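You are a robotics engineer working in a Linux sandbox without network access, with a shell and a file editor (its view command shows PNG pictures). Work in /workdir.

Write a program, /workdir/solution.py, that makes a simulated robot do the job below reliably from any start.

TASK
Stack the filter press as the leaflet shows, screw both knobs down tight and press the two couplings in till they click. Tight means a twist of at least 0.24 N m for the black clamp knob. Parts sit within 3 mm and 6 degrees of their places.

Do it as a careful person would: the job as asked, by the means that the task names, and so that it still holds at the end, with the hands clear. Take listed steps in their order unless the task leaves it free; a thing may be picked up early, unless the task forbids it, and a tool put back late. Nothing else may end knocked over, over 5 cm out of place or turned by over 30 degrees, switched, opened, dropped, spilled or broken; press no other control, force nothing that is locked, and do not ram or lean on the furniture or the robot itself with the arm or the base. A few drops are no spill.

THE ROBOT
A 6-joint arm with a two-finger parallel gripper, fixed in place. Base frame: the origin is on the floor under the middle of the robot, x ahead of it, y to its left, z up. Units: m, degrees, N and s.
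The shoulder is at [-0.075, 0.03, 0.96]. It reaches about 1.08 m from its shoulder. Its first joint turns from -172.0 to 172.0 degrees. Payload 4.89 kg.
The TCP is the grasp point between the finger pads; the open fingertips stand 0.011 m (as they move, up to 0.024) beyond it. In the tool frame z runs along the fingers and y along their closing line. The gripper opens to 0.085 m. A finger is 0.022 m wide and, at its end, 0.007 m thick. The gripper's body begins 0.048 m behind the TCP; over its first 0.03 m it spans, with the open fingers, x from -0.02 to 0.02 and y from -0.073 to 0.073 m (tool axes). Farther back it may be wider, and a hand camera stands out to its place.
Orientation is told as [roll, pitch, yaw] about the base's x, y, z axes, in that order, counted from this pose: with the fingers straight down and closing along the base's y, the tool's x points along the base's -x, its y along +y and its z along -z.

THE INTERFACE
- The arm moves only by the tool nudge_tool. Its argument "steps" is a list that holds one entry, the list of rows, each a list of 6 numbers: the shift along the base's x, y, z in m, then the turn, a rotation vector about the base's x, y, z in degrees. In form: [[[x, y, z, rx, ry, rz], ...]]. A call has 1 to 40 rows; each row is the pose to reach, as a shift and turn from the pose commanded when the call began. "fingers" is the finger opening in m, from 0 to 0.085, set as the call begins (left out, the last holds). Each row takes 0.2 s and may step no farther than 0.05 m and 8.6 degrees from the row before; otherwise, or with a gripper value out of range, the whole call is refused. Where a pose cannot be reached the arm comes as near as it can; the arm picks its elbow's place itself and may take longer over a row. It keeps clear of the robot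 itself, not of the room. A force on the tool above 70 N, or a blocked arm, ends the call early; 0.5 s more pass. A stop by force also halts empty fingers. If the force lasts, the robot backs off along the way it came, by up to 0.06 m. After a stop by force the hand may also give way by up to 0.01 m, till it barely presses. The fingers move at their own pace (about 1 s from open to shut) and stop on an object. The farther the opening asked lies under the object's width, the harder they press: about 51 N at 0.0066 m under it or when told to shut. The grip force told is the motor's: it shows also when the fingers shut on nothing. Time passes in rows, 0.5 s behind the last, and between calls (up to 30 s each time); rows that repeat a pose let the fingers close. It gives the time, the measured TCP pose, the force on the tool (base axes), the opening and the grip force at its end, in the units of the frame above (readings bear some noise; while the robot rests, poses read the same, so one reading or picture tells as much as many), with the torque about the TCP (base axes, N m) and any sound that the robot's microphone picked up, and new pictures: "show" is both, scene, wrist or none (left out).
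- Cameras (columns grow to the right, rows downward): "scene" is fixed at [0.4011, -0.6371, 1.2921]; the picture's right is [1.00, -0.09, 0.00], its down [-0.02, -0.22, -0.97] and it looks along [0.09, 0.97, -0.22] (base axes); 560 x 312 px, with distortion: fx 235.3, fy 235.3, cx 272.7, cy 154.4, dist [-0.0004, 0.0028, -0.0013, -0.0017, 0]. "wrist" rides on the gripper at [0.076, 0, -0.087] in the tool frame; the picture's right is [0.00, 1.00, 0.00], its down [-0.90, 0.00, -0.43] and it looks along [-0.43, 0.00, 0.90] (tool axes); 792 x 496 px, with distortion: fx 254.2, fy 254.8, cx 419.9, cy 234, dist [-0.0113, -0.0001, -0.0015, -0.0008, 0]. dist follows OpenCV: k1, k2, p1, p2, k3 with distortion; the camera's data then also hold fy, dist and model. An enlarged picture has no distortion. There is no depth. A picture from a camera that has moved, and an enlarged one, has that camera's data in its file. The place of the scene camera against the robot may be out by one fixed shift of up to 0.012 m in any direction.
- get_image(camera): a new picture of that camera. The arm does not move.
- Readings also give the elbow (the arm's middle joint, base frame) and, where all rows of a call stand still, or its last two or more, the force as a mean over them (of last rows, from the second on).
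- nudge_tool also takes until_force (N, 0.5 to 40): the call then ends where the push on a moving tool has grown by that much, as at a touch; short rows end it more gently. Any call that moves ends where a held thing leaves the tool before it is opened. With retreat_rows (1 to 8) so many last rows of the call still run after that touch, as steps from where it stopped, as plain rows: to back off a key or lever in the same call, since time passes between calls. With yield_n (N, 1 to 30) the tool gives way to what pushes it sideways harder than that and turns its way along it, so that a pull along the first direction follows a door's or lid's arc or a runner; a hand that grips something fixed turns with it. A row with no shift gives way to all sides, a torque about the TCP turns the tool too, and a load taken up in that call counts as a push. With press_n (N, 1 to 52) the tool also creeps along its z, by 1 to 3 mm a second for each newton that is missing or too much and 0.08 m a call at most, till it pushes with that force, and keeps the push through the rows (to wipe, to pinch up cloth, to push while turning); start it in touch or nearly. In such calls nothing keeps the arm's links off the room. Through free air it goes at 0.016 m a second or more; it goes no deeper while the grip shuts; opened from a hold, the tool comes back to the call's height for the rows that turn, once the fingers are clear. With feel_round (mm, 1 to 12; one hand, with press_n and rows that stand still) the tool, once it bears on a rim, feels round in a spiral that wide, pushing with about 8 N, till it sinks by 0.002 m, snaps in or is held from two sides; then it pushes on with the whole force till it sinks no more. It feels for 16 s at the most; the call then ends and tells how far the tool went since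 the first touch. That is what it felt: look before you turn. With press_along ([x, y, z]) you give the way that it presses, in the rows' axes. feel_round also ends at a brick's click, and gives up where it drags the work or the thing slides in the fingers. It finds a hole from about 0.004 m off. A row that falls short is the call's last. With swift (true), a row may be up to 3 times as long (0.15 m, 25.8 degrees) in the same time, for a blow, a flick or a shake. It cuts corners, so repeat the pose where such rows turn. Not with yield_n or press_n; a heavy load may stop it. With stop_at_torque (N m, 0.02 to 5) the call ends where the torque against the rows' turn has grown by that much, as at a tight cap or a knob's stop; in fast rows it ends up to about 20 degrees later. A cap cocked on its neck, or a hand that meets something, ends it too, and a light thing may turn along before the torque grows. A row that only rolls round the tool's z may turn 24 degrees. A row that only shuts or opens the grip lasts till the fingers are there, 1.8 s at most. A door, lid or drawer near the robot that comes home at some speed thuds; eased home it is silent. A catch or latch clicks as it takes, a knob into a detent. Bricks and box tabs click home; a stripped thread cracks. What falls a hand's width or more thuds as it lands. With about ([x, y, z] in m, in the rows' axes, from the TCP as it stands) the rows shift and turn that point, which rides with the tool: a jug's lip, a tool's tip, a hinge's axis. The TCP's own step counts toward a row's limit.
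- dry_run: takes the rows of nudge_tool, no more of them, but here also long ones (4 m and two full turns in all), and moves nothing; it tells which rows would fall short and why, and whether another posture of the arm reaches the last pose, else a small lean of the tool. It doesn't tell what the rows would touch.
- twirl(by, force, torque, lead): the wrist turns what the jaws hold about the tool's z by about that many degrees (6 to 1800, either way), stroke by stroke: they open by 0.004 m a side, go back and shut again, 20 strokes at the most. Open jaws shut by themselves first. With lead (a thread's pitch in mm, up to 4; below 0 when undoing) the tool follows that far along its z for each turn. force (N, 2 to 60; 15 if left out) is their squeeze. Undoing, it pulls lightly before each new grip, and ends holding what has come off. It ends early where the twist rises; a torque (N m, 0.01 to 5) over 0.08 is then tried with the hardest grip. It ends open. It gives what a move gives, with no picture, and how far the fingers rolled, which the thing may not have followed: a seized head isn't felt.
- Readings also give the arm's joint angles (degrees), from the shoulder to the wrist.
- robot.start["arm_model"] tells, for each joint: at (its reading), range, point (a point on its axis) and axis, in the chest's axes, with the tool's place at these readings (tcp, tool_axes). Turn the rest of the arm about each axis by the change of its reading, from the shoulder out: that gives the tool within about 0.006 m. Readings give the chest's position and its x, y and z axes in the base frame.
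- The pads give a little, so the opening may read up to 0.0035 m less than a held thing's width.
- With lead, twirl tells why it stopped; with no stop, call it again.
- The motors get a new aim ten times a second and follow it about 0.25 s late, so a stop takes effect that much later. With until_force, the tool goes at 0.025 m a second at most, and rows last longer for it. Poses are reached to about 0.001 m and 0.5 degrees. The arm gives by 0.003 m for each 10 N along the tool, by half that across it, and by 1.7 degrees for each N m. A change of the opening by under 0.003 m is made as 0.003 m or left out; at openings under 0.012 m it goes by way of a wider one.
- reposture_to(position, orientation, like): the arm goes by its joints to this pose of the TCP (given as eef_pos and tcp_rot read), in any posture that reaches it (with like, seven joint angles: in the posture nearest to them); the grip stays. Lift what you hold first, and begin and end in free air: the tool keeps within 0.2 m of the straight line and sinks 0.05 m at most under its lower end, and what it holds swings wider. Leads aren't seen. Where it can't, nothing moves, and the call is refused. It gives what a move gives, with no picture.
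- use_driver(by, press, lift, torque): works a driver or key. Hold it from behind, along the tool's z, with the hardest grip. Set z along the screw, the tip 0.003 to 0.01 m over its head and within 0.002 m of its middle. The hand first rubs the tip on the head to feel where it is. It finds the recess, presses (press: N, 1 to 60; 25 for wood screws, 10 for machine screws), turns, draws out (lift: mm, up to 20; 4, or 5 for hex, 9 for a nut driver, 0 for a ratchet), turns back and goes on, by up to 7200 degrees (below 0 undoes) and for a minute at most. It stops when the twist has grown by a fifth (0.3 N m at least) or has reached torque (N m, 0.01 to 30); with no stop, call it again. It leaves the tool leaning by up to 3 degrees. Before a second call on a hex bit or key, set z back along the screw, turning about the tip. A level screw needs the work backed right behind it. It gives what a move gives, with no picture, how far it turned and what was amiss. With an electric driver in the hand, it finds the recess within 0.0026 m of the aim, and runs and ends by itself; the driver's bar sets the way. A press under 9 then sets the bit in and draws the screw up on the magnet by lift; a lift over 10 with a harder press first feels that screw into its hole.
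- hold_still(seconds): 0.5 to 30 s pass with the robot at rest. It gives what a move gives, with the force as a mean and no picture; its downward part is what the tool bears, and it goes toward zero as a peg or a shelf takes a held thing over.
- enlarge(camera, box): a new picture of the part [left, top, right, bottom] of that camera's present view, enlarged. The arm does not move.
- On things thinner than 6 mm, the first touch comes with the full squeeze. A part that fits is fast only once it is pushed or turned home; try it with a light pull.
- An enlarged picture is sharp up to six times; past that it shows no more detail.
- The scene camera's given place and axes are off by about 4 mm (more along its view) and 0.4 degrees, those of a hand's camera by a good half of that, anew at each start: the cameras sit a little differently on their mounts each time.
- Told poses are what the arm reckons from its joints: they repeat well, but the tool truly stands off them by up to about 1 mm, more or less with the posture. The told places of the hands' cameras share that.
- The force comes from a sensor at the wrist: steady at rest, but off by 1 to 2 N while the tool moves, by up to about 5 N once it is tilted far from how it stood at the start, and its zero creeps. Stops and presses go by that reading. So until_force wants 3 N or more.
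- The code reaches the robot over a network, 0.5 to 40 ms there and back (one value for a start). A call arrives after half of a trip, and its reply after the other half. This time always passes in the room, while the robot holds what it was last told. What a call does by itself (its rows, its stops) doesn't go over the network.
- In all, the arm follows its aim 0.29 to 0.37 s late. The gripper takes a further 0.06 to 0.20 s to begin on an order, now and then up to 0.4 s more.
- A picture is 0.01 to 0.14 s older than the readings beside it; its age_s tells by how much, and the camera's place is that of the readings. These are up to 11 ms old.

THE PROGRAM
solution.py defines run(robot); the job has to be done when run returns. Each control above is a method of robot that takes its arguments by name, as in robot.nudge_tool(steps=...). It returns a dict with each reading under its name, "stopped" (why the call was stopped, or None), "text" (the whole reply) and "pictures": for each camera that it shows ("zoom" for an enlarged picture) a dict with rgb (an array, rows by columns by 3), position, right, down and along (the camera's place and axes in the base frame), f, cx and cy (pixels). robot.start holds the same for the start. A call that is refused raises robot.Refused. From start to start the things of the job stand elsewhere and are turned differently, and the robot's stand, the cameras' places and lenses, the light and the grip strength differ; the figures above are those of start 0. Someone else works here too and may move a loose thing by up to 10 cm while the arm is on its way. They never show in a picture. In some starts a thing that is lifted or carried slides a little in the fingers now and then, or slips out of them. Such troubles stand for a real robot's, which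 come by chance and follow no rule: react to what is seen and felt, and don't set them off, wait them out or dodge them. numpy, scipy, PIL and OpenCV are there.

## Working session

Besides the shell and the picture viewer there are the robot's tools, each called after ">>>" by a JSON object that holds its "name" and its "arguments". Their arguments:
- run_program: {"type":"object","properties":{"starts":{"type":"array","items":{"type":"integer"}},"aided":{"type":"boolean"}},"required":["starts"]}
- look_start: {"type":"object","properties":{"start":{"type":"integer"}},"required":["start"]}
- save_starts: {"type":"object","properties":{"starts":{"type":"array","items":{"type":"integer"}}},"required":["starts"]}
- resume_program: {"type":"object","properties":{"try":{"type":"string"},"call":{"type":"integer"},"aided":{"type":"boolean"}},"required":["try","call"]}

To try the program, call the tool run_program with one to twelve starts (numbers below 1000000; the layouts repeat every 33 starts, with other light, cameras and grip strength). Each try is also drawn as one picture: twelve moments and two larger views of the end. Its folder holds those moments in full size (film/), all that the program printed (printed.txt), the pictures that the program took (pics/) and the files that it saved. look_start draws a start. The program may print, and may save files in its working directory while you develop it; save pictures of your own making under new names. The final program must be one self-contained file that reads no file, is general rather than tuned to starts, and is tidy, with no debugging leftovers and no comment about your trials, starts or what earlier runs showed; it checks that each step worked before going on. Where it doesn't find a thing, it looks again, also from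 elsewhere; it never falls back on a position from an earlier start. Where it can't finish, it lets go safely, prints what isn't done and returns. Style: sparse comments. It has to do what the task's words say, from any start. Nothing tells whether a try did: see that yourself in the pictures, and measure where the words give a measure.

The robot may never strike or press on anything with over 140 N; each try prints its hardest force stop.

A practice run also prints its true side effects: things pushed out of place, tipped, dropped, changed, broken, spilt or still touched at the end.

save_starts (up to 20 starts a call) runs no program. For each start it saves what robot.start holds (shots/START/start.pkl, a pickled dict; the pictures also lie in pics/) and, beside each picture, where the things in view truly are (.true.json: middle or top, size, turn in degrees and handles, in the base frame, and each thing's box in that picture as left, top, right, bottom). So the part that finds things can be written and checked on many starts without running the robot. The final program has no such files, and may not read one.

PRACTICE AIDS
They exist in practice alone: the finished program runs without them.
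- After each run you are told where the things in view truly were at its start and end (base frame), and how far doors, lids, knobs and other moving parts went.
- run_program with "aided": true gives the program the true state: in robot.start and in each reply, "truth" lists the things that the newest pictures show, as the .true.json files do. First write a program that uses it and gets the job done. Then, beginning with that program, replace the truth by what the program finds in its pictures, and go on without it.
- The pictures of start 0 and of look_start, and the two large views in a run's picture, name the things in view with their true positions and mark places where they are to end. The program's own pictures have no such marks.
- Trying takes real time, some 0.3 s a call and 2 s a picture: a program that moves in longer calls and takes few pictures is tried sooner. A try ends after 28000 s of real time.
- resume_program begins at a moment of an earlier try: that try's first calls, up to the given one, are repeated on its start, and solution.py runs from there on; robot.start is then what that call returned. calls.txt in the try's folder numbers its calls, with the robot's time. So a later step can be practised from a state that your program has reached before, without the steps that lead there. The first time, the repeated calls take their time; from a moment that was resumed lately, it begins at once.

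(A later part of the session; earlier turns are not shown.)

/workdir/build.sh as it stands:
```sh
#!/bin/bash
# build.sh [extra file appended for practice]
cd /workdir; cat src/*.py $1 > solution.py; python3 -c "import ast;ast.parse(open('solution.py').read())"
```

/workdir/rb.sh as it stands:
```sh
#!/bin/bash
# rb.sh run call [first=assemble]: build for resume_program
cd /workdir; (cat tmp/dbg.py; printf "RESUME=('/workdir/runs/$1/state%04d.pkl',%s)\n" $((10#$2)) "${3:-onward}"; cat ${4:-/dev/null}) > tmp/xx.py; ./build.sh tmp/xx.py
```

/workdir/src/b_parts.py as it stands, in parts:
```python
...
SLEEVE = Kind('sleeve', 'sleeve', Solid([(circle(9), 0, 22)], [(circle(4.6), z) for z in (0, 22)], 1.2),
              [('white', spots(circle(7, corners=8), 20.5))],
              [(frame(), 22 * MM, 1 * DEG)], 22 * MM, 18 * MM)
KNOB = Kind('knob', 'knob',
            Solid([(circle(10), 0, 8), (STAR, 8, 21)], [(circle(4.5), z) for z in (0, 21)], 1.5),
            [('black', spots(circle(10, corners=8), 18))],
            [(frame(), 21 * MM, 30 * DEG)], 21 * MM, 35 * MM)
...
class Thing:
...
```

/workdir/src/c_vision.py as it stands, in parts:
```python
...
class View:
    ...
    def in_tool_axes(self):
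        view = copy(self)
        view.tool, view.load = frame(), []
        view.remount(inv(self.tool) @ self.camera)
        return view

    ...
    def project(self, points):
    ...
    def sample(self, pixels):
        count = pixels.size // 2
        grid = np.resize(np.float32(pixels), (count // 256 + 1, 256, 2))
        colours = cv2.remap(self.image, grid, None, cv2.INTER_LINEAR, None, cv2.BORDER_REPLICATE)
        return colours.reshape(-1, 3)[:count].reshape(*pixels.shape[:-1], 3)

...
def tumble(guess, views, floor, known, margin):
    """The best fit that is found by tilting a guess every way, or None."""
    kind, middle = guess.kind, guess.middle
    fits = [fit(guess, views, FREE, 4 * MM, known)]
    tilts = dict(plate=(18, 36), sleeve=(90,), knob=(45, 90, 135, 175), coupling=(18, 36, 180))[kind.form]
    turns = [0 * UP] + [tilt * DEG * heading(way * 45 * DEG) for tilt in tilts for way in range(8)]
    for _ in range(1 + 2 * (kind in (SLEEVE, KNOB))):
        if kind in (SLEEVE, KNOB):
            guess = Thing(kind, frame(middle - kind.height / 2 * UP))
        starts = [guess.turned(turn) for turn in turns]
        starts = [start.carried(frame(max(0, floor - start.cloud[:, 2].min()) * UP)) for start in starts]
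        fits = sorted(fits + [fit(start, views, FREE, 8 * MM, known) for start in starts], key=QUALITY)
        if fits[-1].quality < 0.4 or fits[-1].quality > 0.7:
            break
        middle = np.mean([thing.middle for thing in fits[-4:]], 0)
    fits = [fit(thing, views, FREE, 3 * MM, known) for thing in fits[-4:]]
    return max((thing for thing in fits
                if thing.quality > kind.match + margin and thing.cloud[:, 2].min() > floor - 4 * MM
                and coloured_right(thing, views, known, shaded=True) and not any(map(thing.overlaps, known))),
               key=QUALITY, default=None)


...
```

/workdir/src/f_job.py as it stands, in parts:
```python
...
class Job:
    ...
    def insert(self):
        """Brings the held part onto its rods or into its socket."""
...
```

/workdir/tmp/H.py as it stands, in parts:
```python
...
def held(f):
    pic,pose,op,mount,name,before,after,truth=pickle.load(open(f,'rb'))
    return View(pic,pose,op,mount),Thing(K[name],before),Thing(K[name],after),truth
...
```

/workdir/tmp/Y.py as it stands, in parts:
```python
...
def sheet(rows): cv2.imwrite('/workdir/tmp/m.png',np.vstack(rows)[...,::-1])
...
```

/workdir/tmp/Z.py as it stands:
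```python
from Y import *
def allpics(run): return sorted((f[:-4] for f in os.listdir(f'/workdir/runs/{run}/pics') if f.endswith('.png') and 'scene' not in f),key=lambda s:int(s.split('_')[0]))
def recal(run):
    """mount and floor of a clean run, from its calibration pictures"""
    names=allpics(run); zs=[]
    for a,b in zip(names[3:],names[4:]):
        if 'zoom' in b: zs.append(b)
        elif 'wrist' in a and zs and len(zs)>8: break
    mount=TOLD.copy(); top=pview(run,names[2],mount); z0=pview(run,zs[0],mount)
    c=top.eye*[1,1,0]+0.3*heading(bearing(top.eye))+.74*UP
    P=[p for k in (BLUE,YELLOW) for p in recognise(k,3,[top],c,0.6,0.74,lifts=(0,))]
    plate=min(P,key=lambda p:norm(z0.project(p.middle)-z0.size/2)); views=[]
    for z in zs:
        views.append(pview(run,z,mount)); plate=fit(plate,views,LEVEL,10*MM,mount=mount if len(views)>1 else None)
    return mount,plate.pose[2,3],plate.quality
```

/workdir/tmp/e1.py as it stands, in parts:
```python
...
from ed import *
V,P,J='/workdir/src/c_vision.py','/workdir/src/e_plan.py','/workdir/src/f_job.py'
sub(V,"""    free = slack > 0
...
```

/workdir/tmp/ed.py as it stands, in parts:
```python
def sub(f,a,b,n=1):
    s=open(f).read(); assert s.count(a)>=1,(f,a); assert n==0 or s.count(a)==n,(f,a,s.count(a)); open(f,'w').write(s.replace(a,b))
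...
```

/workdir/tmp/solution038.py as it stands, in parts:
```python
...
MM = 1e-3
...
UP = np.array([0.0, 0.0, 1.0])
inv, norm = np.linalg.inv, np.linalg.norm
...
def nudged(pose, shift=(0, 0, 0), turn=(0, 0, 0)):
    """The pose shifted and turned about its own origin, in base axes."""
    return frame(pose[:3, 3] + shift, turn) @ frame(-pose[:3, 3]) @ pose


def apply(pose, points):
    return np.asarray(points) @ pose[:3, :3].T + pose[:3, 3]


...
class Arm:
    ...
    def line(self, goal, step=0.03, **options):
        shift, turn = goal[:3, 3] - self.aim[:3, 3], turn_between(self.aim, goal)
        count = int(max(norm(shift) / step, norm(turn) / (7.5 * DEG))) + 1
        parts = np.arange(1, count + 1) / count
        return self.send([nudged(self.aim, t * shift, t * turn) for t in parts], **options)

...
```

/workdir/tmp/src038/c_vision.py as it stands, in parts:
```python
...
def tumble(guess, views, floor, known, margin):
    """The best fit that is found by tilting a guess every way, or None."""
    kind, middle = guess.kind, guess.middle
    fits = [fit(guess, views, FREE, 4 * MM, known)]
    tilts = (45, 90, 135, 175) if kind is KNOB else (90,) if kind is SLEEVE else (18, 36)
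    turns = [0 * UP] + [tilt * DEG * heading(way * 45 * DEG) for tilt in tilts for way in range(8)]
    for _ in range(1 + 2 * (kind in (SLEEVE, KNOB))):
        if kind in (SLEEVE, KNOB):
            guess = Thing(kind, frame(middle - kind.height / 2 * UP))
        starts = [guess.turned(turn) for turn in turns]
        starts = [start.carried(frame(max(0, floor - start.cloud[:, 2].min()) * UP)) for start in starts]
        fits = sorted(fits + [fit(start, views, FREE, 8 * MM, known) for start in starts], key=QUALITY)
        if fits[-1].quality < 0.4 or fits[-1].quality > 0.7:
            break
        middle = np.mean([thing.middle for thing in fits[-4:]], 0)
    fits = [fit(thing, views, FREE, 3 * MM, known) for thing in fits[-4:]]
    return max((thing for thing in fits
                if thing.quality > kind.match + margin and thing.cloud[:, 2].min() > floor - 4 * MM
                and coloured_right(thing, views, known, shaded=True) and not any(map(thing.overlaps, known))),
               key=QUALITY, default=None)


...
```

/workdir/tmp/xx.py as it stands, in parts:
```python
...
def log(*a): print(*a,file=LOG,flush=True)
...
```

```bash
cd /workdir && awk '/fit_next 15/{p=1} p' runs/040_start55/log.txt | cut -c1-170 | head -40; grep -B3 -A3 "sight NONE" runs/040_start37/log.txt | cut -c1-170; ./rb.sh 040_start53 623 stock
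```

```text
--- #549 fit_next 15 red coupling
#553   measure red coupling q0.77 d=[ 0.6  -0.24  0.  ] r=[0.   0.   0.13] 
#553 grasp cost 3.2 w16 h1.5 lean 45
#556 t1189 s15 lower short 0.0 F=[ 0.9 -3.2  1.4] d=[ 0.   -0.23 -0.46] r=[-0.24 -0.01  0.19]
#560 t1193 s15 measure_held red coupling q0.74 d=[ 0.44 -0.27 -0.62] r=[ 0.05  0.01 -0.09] 
#560 t1193 s15 pick_up red coupling direct=True opening=0.0163 F=30.0 lean=45 askew=0
#564 t1204 s15 measure_held red coupling q0.75 d=[ 0.16 -0.33 -0.16] r=[ 0.18  0.14 -0.37] 
      #568 nudge_tool stop=stopped in row 3: the force on the tool changed by as much as was aske [] p=[0.6118, 0.4584, 0.8962] F=[0.8, -2.2, 1.3] open=0.0163 
#568 t1209 s15 lower short 6.1 F=[ 0.8 -2.2  1.3] d=[-0.35  0.83  6.07] r=[-0.07 -0.02 -0.16]
#577 t1219 s15 bear_down 25 push [-0.7 -0.6 23.1]
#580 t1220 s15 measure_held red coupling q0.74 d=[ 0.04  0.34 -0.07] r=[-0.18  0.06  0.39] 
#580 t1220 s15 plug_in False
#584   measure press q0.90 d=[ 0.25 -0.13  0.  ] r=[ 0.    0.   -0.03] 
#585   measure head plate q0.88 d=[ 0.26  0.72 -1.09] r=[0.  0.  0.5] 
#588 t1231 s15 measure_held red coupling q0.73 d=[-0.08 -0.4   0.08] r=[ 0.22  0.05 -0.46] 
      #592 nudge_tool stop=stopped in row 4: the force on the tool changed by as much as was aske [] p=[0.612, 0.4579, 0.896] F=[0.6, -2.0, 1.8] open=0.0163 
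#592 t1236 s15 lower short 5.9 F=[ 0.6 -2.   1.8] d=[-0.25  0.44  5.92] r=[-0.03  0.03  0.13]
#602 t1247 s15 bear_down 25 push [-0.9  0.4 25. ]
#605 t1248 s15 measure_held red coupling q0.73 d=[ 0.33  0.43 -0.37] r=[-0.26  0.17  0.6 ] 
#605 t1248 s15 plug_in False
#609   measure press q0.90 d=[-0.04 -0.14  0.  ] r=[ 0.    0.   -0.04] 
#610   measure head plate q0.92 d=[ 0.13  0.67 -1.31] r=[0.   0.   0.47] 
#613 t1259 s15 measure_held red coupling q0.73 d=[-0.36 -0.35  0.36] r=[ 0.2   0.06 -0.42] 
      #617 nudge_tool stop=stopped in row 4: the force on the tool changed by as much as was aske [] p=[0.6124, 0.4575, 0.8957] F=[0.2, -2.5, 0.5] open=0.0163 
#617 t1264 s15 lower short 5.7 F=[ 0.2 -2.5  0.5] d=[0.47 0.28 5.71] r=[0.19 0.14 0.11]
#623 t1287 s15 bear_down 25 push [-0.4  0.7 14.7]
#626 t1288 s15 measure_held red coupling q0.66 d=[-0.82  0.16 -0.  ] r=[ 0.01  0.51 -0.  ] 
#626 t1288 s15 plug_in True
#626 t1288 s15 insert 
#632   measure press q0.91 d=[0.07 0.   0.  ] r=[0.   0.   0.08] 
#633   measure head plate q0.66 d=[ 0.07  0.18 -0.19] r=[ 0.    0.   -0.32] 
      #637 nudge_tool stop=stopped in row 5: the force on the tool changed by as much as was aske [] p=[0.6242, 0.469, 0.9259] F=[-0.1, -0.4, 0.8] open=0.0 
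#637 t1309 s15 lower short 14.0 F=[-0.1 -0.4  0.8] d=[-0.02  0.18 13.97] r=[-0.21 -0.07 -0.  ]
      #662 nudge_tool stop=stopped in row 2: the force on the tool passed its limit at 86 N (the  ['heard: snap'] p=[0.6229, 0.4679, 0.9194] F=[-2.3, -2.7, 4.9] open=0.0 
#663 t1339 s15 click_in -0.000529331075326378
end 667 1345.4 2001.6063611507416
--- #403 take_stock 12 knob
#419 t624 s12 survey cpu 8 leaflets [0.98] loose 3/4 kno0.81 gre0.71 red0.77
#423   measure press q0.89 d=[-0.53  0.01  0.  ] r=[0.   0.   0.03] 
#425 t637 s12 sight NONE seat 
#431 t652 s12 inspect knob q0.82 tilt 178 at [907.69 306.1  751.41] FALSE -> knob q0.95 tilt 179 at [906.88 305.92 751.74] FALSE
#431 STRAYS missing ['knob'] cpu 9 found 1
#435   measure knob q0.69 d=[-0.99  0.51  0.  ] r=[-0.    0.   -0.06] 
```

>>> {"name": "resume_program", "arguments": {"try": "040_start53", "call": 623, "aided": true}}

```text
start 53: the program ran to its end; ended at 1633 s after 185 calls; force stops 0; side effects: none; picture: runs/041_start53/film.png
truly, at the start (base frame, m): blue drain plate middle [0.437, 0.578, 0.745], turned 135.0 degrees; white filter pad middle [0.795, 0.368, 0.756], turned -38.0 degrees; yellow spacer frame middle [0.287, 0.551, 0.745], turned -99.0 degrees; blue drain plate middle [0.526, 0.612, 0.745], turned -47.0 degrees; black filter pad middle [0.85, 0.439, 0.756], turned -38.0 degrees; yellow spacer frame middle [0.321, 0.722, 0.745], turned 154.0 degrees; blue drain plate middle [0.564, 0.711, 0.745], turned -43.0 degrees; brown filter pad middle [0.74, 0.296, 0.756], turned -38.0 degrees; yellow spacer frame middle [0.537, 0.871, 0.745], turned -29.0 degrees; steel head plate middle [0.636, 0.192, 0.747], turned 73.0 degrees; white sleeve middle [0.89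, 0.25, 0.751], turned 48.0 degrees; white sleeve middle [0.678, 0.099, 0.751], turned -89.0 degrees; black clamp knob middle [0.794, 0.189, 0.75], turned -48.0 degrees; black clamp knob middle [0.957, 0.347, 0.75], turned -103.0 degrees; red inlet coupling middle [0.445, 0.446, 0.748], turned -129.0 degrees; coupling block middle [0.571, 0.416, 0.749], turned -45.0 degrees
truly, at the end (base frame, m): blue drain plate middle [0.659, 0.504, 0.805], turned -45.0 degrees; yellow spacer frame middle [0.661, 0.504, 0.795], turned 135.0 degrees; blue drain plate middle [0.66, 0.504, 0.829], turned 135.0 degrees; yellow spacer frame middle [0.66, 0.504, 0.819], turned 135.0 degrees; blue drain plate middle [0.66, 0.504, 0.781], turned -45.0 degrees; yellow spacer frame middle [0.66, 0.504, 0.843], turned -45.0 degrees; steel head plate middle [0.66, 0.504, 0.855], turned -45.0 degrees; white sleeve middle [0.628, 0.536, 0.873], turned 83.0 degrees; white sleeve middle [0.691, 0.472, 0.873], turned -36.0 degrees; black clamp knob middle [0.628, 0.536, 0.894], turned -52.0 degrees; black clamp knob middle [0.692, 0.472, 0.894], turned -101.0 degrees; red inlet coupling middle [0.66, 0.504, 0.873], turned -150.0 degrees; green outlet coupling middle [0.617, 0.462, 0.783], turned -144.0 degrees; filter press base middle [0.651, 0.495, 0.817], turned -45.0 degrees; leaflet middle [0.875, 0.642, 0.873], turned -48.0 degrees; coupling block middle [0.571, 0.416, 0.749], turned -45.0 degrees
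Trouble: the green coupling is not where it was
```

```bash
cd /workdir && head -52 runs/041_start53/log.txt | cut -c1-190
```

```text
--- #623 take_stock 14 green coupling
#639 t1370 s14 survey cpu 6 leaflets [1.0] loose 2/2 gre0.56 red0.70
#648 t1387 s14 inspect green coupling q0.56 tilt 0 at [489.88 574.63 762.72] err [-0.12 -0.37 -0.28] true tilt 0 -> green coupling q0.74 tilt 178 at [489.63 574.53 760.39] err [-0.37 -0.47 -
#652   measure green coupling NONE
TROUBLE the green coupling is not where it was
--- #652 take_stock 14 green coupling
#668 t1427 s14 survey cpu 7 leaflets [0.98] loose 2/2 gre0.63 red0.71
#677 t1444 s14 inspect green coupling q0.63 tilt 0 at [489.77 574.62 762.72] err [-0.23 -0.38 -0.28] true tilt 0 -> green coupling q0.79 tilt 0 at [489.91 574.69 762.72] err [-0.09 -0.31 -0.
--- #677 fit_next 14 green coupling
#681   measure green coupling q0.64 d=[ 0.19 -0.05  0.  ] r=[-0.   -0.    6.78] err [ 0.1  -0.37 -0.28]
#681 grasp cost 13.9 w16 h16.6 lean -26
#684 t1460 s14 lower short 0.0 F=[-0.3 -1.2  0.6] d=[ 0.46 -0.67  0.23] r=[ 0.04 -0.03 -0.1 ]
#688 t1464 s14 measure_held green coupling q0.61 d=[-0.36 -0.3  -0.24] r=[-1.07  0.16  1.16] err [0.97 0.59 0.38]
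#688 t1464 s14 pick_up green coupling direct=False opening=0.0167 F=32.8 lean=26 askew=90
#691 t1470 s14 measure_held green coupling q0.64 d=[ 0.02 -0.15  0.2 ] r=[ 0.23  0.24 -0.32] err [ 0.11  0.03 -1.17]
#692 t1472 s14 lower short 0.0 F=[-0.3  0.4  2. ] d=[-0.57  0.39  0.17] r=[0.1  0.02 0.3 ]
#694 t1475 s14 put_down 
#698   measure green coupling q0.73 d=[0.32 2.5  0.  ] r=[-0.    0.    0.89] err [ 0.68  0.77 -0.74]
#698 grasp cost 3.2 w16 h1.5 lean 45
#701 t1484 s14 lower short 0.0 F=[-0.8  0.9  1.9] d=[-0.32  0.33  0.52] r=[ 0.06 -0.35 -0.34]
#705 t1488 s14 measure_held green coupling q0.73 d=[-0.67  0.03  0.6 ] r=[ 0.06  0.19 -0.11] err [ 0.5   0.21 -1.21]
#705 t1488 s14 pick_up green coupling direct=True opening=0.0167 F=32.4 lean=45 askew=0
#709 t1496 s14 measure_held green coupling q0.66 d=[ 0.43  0.12 -0.3 ] r=[-0.09  0.05  0.22] err [1.22 0.45 0.23]
      #713 nudge_tool stop=stopped in row 3: the force on the tool changed by as much as was aske [] p=[0.6042, 0.4485, 0.805] F=[0.6, -2.1, 1.5] open=0.0167 
#713 t1502 s14 lower short 4.3 F=[ 0.6 -2.1  1.5] d=[0.35 0.24 4.29] r=[ 0.28 -0.24 -0.18]
#721 t1510 s14 bear_down 25 push [ 1.6  0.7 15. ]
#724 t1512 s14 measure_held green coupling q0.64 d=[ 2.01  0.23 -2.34] r=[-0.2  -0.36  0.48] err [-1.65 -1.21  0.59]
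#724 t1512 s14 plug_in True
#724 t1512 s14 insert 
#730   measure press q0.91 d=[-0.33  0.01  0.  ] r=[ 0.    0.   -0.14] 
#731   measure head plate q0.81 d=[ 0.45 -0.08 -0.5 ] r=[0.   0.   0.66] err [ 0.13  0.13 -0.48]
      #735 nudge_tool stop=stopped in row 5: the force on the tool changed by as much as was aske [] p=[0.6177, 0.4624, 0.8354] F=[-0.6, -0.3, 1.5] open=0.0 
#735 t1532 s14 lower short 13.1 F=[-0.6 -0.3  1.5] d=[ 0.54  0.52 13.15] r=[-0.07 -0.21 -0.27]
      #750 nudge_tool stop=None ['heard: snap'] p=[0.6181, 0.4629, 0.8296] F=[-2.6, -0.7, 34.1] open=0.0 
#750 t1548 s14 bear_down 62 push [-1.9 -0.7 33.5]
#751 t1550 s14 click_in -0.0006521756779532817
--- #751 fit_next 15 red coupling
#755   measure red coupling q0.72 d=[-0.51  0.26  0.  ] r=[0.   0.   0.09] err [-0.04  0.21  0.26]
#755 grasp cost 3.3 w16 h1.5 lean 45
#758 t1562 s15 lower short 0.0 F=[-0.6 -0.1  1.8] d=[ 0.11 -0.29 -0.28] r=[-0.02 -0.37  0.04]
#762 t1566 s15 measure_held red coupling q0.84 d=[-0.6   0.06  0.83] r=[-0.06  0.11  0.15] err [-0.21  0.31 -1.7 ]
#762 t1566 s15 pick_up red coupling direct=True opening=0.0163 F=33.2 lean=45 askew=0
#766 t1577 s15 measure_held red coupling q0.74 d=[ 1.73  0.   -1.83] r=[ 0.02 -0.22 -0.06] err [-1.23 -1.54  0.32]
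      #770 nudge_tool stop=stopped in row 3: the force on the tool changed by as much as was aske [] p=[0.648, 0.4919, 0.8949] F=[0.5, -2.1, 0.9] open=0.0163 
#770 t1583 s15 lower short 4.6 F=[ 0.5 -2.1  0.9] d=[-0.26 -0.66  4.61] r=[-0.27  0.41  0.12]
#777 t1590 s15 bear_down 25 push [-0.9 -1.5 10.6]
#780 t1591 s15 measure_held red coupling q0.69 d=[-1.12  0.07  1.16] r=[-0.05  0.11  0.11] err [0.63 0.38 0.22]
#780 t1591 s15 plug_in True
#780 t1591 s15 insert 
#786   measure press q0.83 d=[-0.02 -0.17  0.  ] r=[ 0.    0.   -0.08] 
#787   measure head plate q0.68 d=[ 0.31 -0.12 -0.17] r=[0.   0.   0.74] err [-0.03 -0.08 -0.15]
      #791 nudge_tool stop=stopped in row 5: the force on the tool changed by as much as was aske [] p=[0.6597, 0.5038, 0.9248] F=[-0.2, -0.1, 0.7] open=0.0 
```

```bash
cd /workdir && export OMP_NUM_THREADS=1 && sed -i 's/coupling=(18, 36, 180))/coupling=(18, 36))/' src/c_vision.py && python3 - <<'EOF'
import sys; sys.path.insert(0,'tmp')
from ed import *
sub('src/c_vision.py',"    tilts = dict(plate=(18, 36), sleeve=(90,), knob=(45, 90, 135, 175), coupling=(18, 36))[kind.form]\n","    tilts = (45, 90, 135, 175) if kind is KNOB else (90,) if kind is SLEEVE else (18, 36)\n")
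EOF
cd tmp; cat > t66.py <<'EOF'
from Z import *
# first held picture after a 45 degree pick-up: pose known from the bench; rectify into the coupling's axial plane
cases=[]
for run in sorted(os.path.basename(r) for r in glob.glob('/workdir/runs/0[34][70]_start*')):
    if not os.path.exists(f'/workdir/runs/{run}/log.txt'): continue
    L=open(f'/workdir/runs/{run}/log.txt').read().split('\n')
    for i,l in enumerate(L):
        m=re.match(r'#(\d+) t\d+ s\d+ pick_up (\w+) coupling direct=True',l)
        if m and os.path.exists(f'/workdir/runs/{run}/held{int(m[1]):04d}.pkl'): cases.append((run,int(m[1]),m[2]))
def rectify(v,t,s=16):
    eye=apply(inv(t.pose),v.eye); side=np.cross(UP,eye); side/=norm(side)
    z,y=np.meshgrid(np.arange(-4,50,1/s),np.arange(-12,12,1/s)); P=(z[...,None]*UP+y[...,None]*side)*MM
    return v.sample(v.project(apply(t.pose,P))),eye
if __name__=='__main__':
    print(len(cases)); ims=[]
    for run,c,col in cases[::len(cases)//6][:6]:
        v,a,b,T=held(f'/workdir/runs/{run}/held{c:04d}.pkl'); v=v.in_tool_axes(); t=Thing(a.kind,nudged(b.pose,(a.pose-b.pose)[:3,3]@np.outer([-1,0,1],[-1,0,1])/2))
        im,eye=rectify(v,t); im=(255*(im/255)**.7).astype(np.uint8).copy(); print(run,c,eye*1e3)
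        for z in range(0,47,2): cv2.line(im,((z+4)*16,0),((z+4)*16,30 if z%10==0 else 14),(255,255,0),1); 
        for y in (-8.5,-5,-4.5,4.5,5,8.5): cv2.line(im,(0,int((y+12)*16)),(40,int((y+12)*16)),(255,255,0),1)
        ims.append(im)
    sheet([np.hstack(ims[i:i+2]) for i in (0,2,4)])
EOF
python3 t66.py
```

```text
62
037_start0 666 [-131.3092    0.8372   41.1776]
037_start14 669 [-131.0852   -0.2988   38.4622]
037_start27 609 [-133.4015   -0.4561   41.4104]
037_start4 749 [-132.0454   -0.5611   42.8763]
040_start39 648 [-132.6363   -2.0068   43.0339]
040_start47 598 [-135.9946    1.2961   43.3931]
```

View /workdir/tmp/m.png

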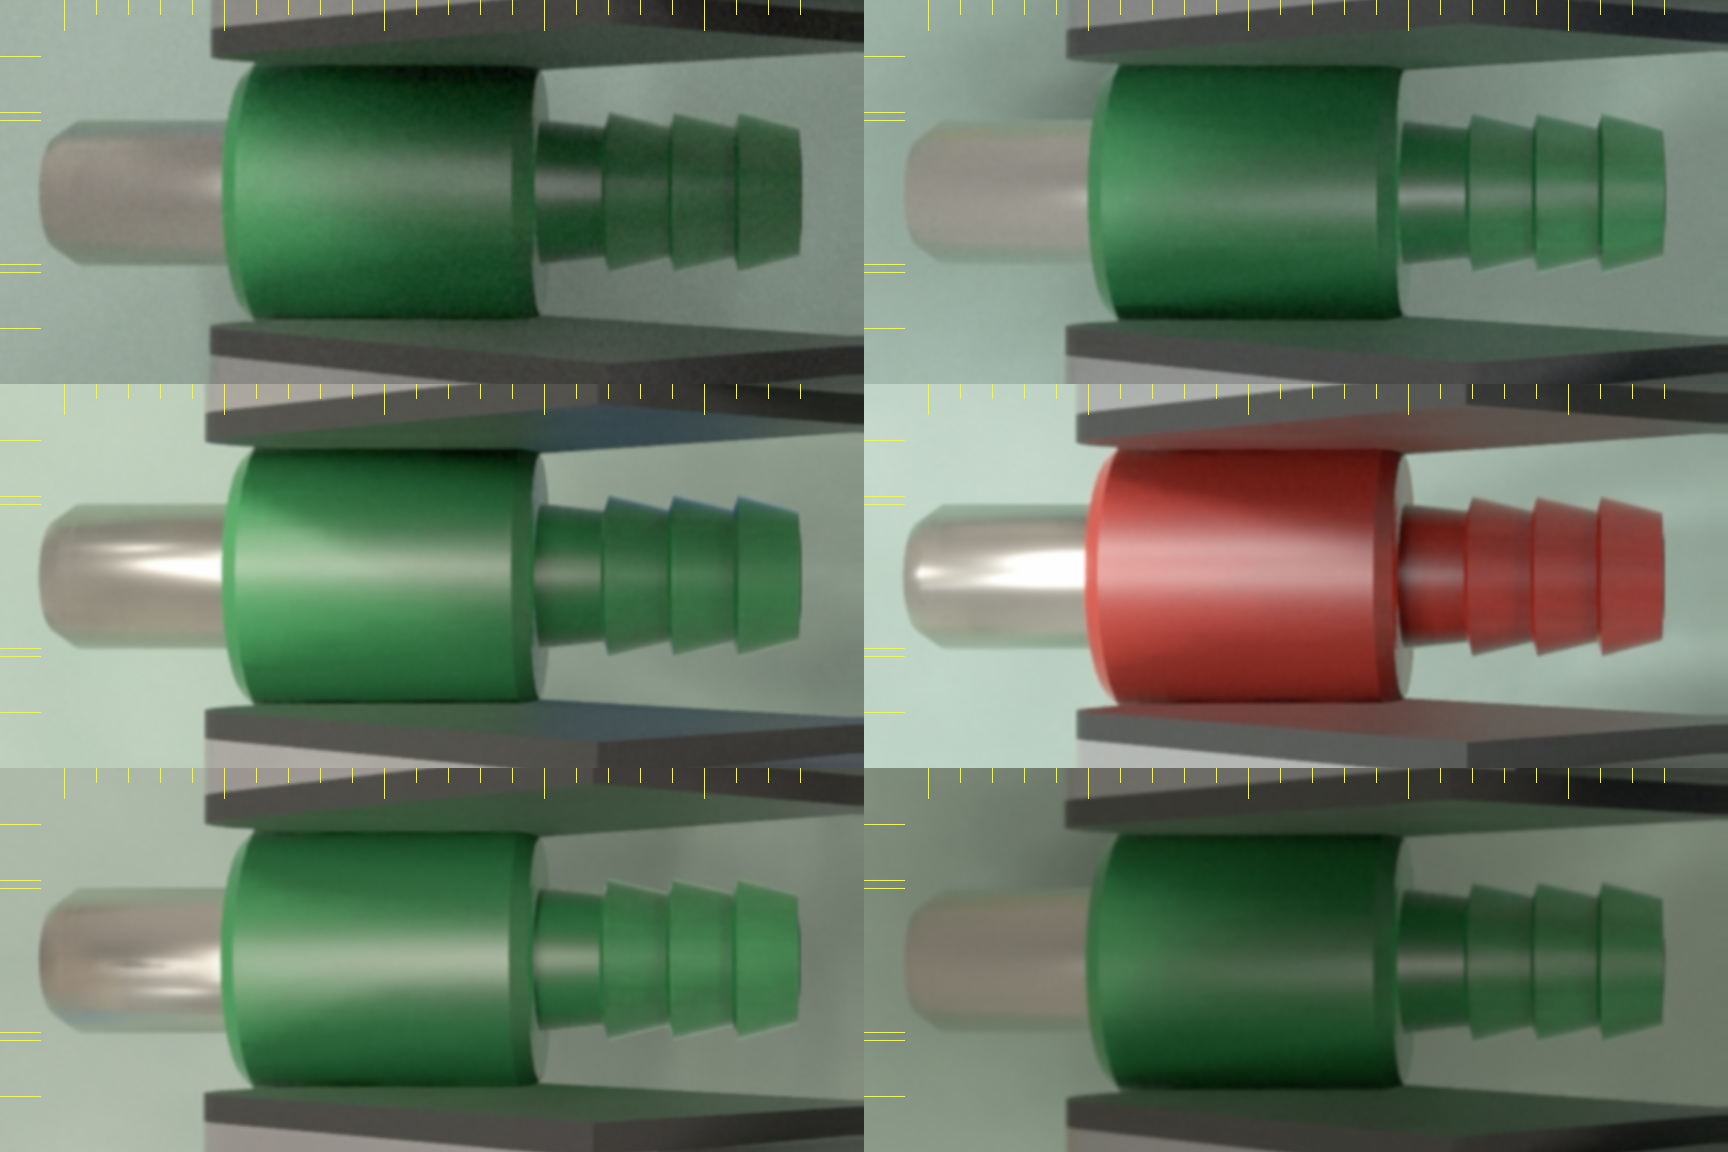

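```bash
cd /workdir && ls && cat build.sh && wc -l src/*.py
```

```text
build.sh
ib.sh
lib0.py
pics
rb.sh
runs
shots
solution.py
src
start0
tmp
#!/bin/bash
# build.sh [extra file appended for practice]
cd /workdir; cat src/*.py $1 > solution.py; python3 -c "import ast;ast.parse(open('solution.py').read())"
  127 src/a_geometry.py
  179 src/b_parts.py
  312 src/c_vision.py
  183 src/d_arm.py
  273 src/e_plan.py
  569 src/f_job.py
 1643 total
```

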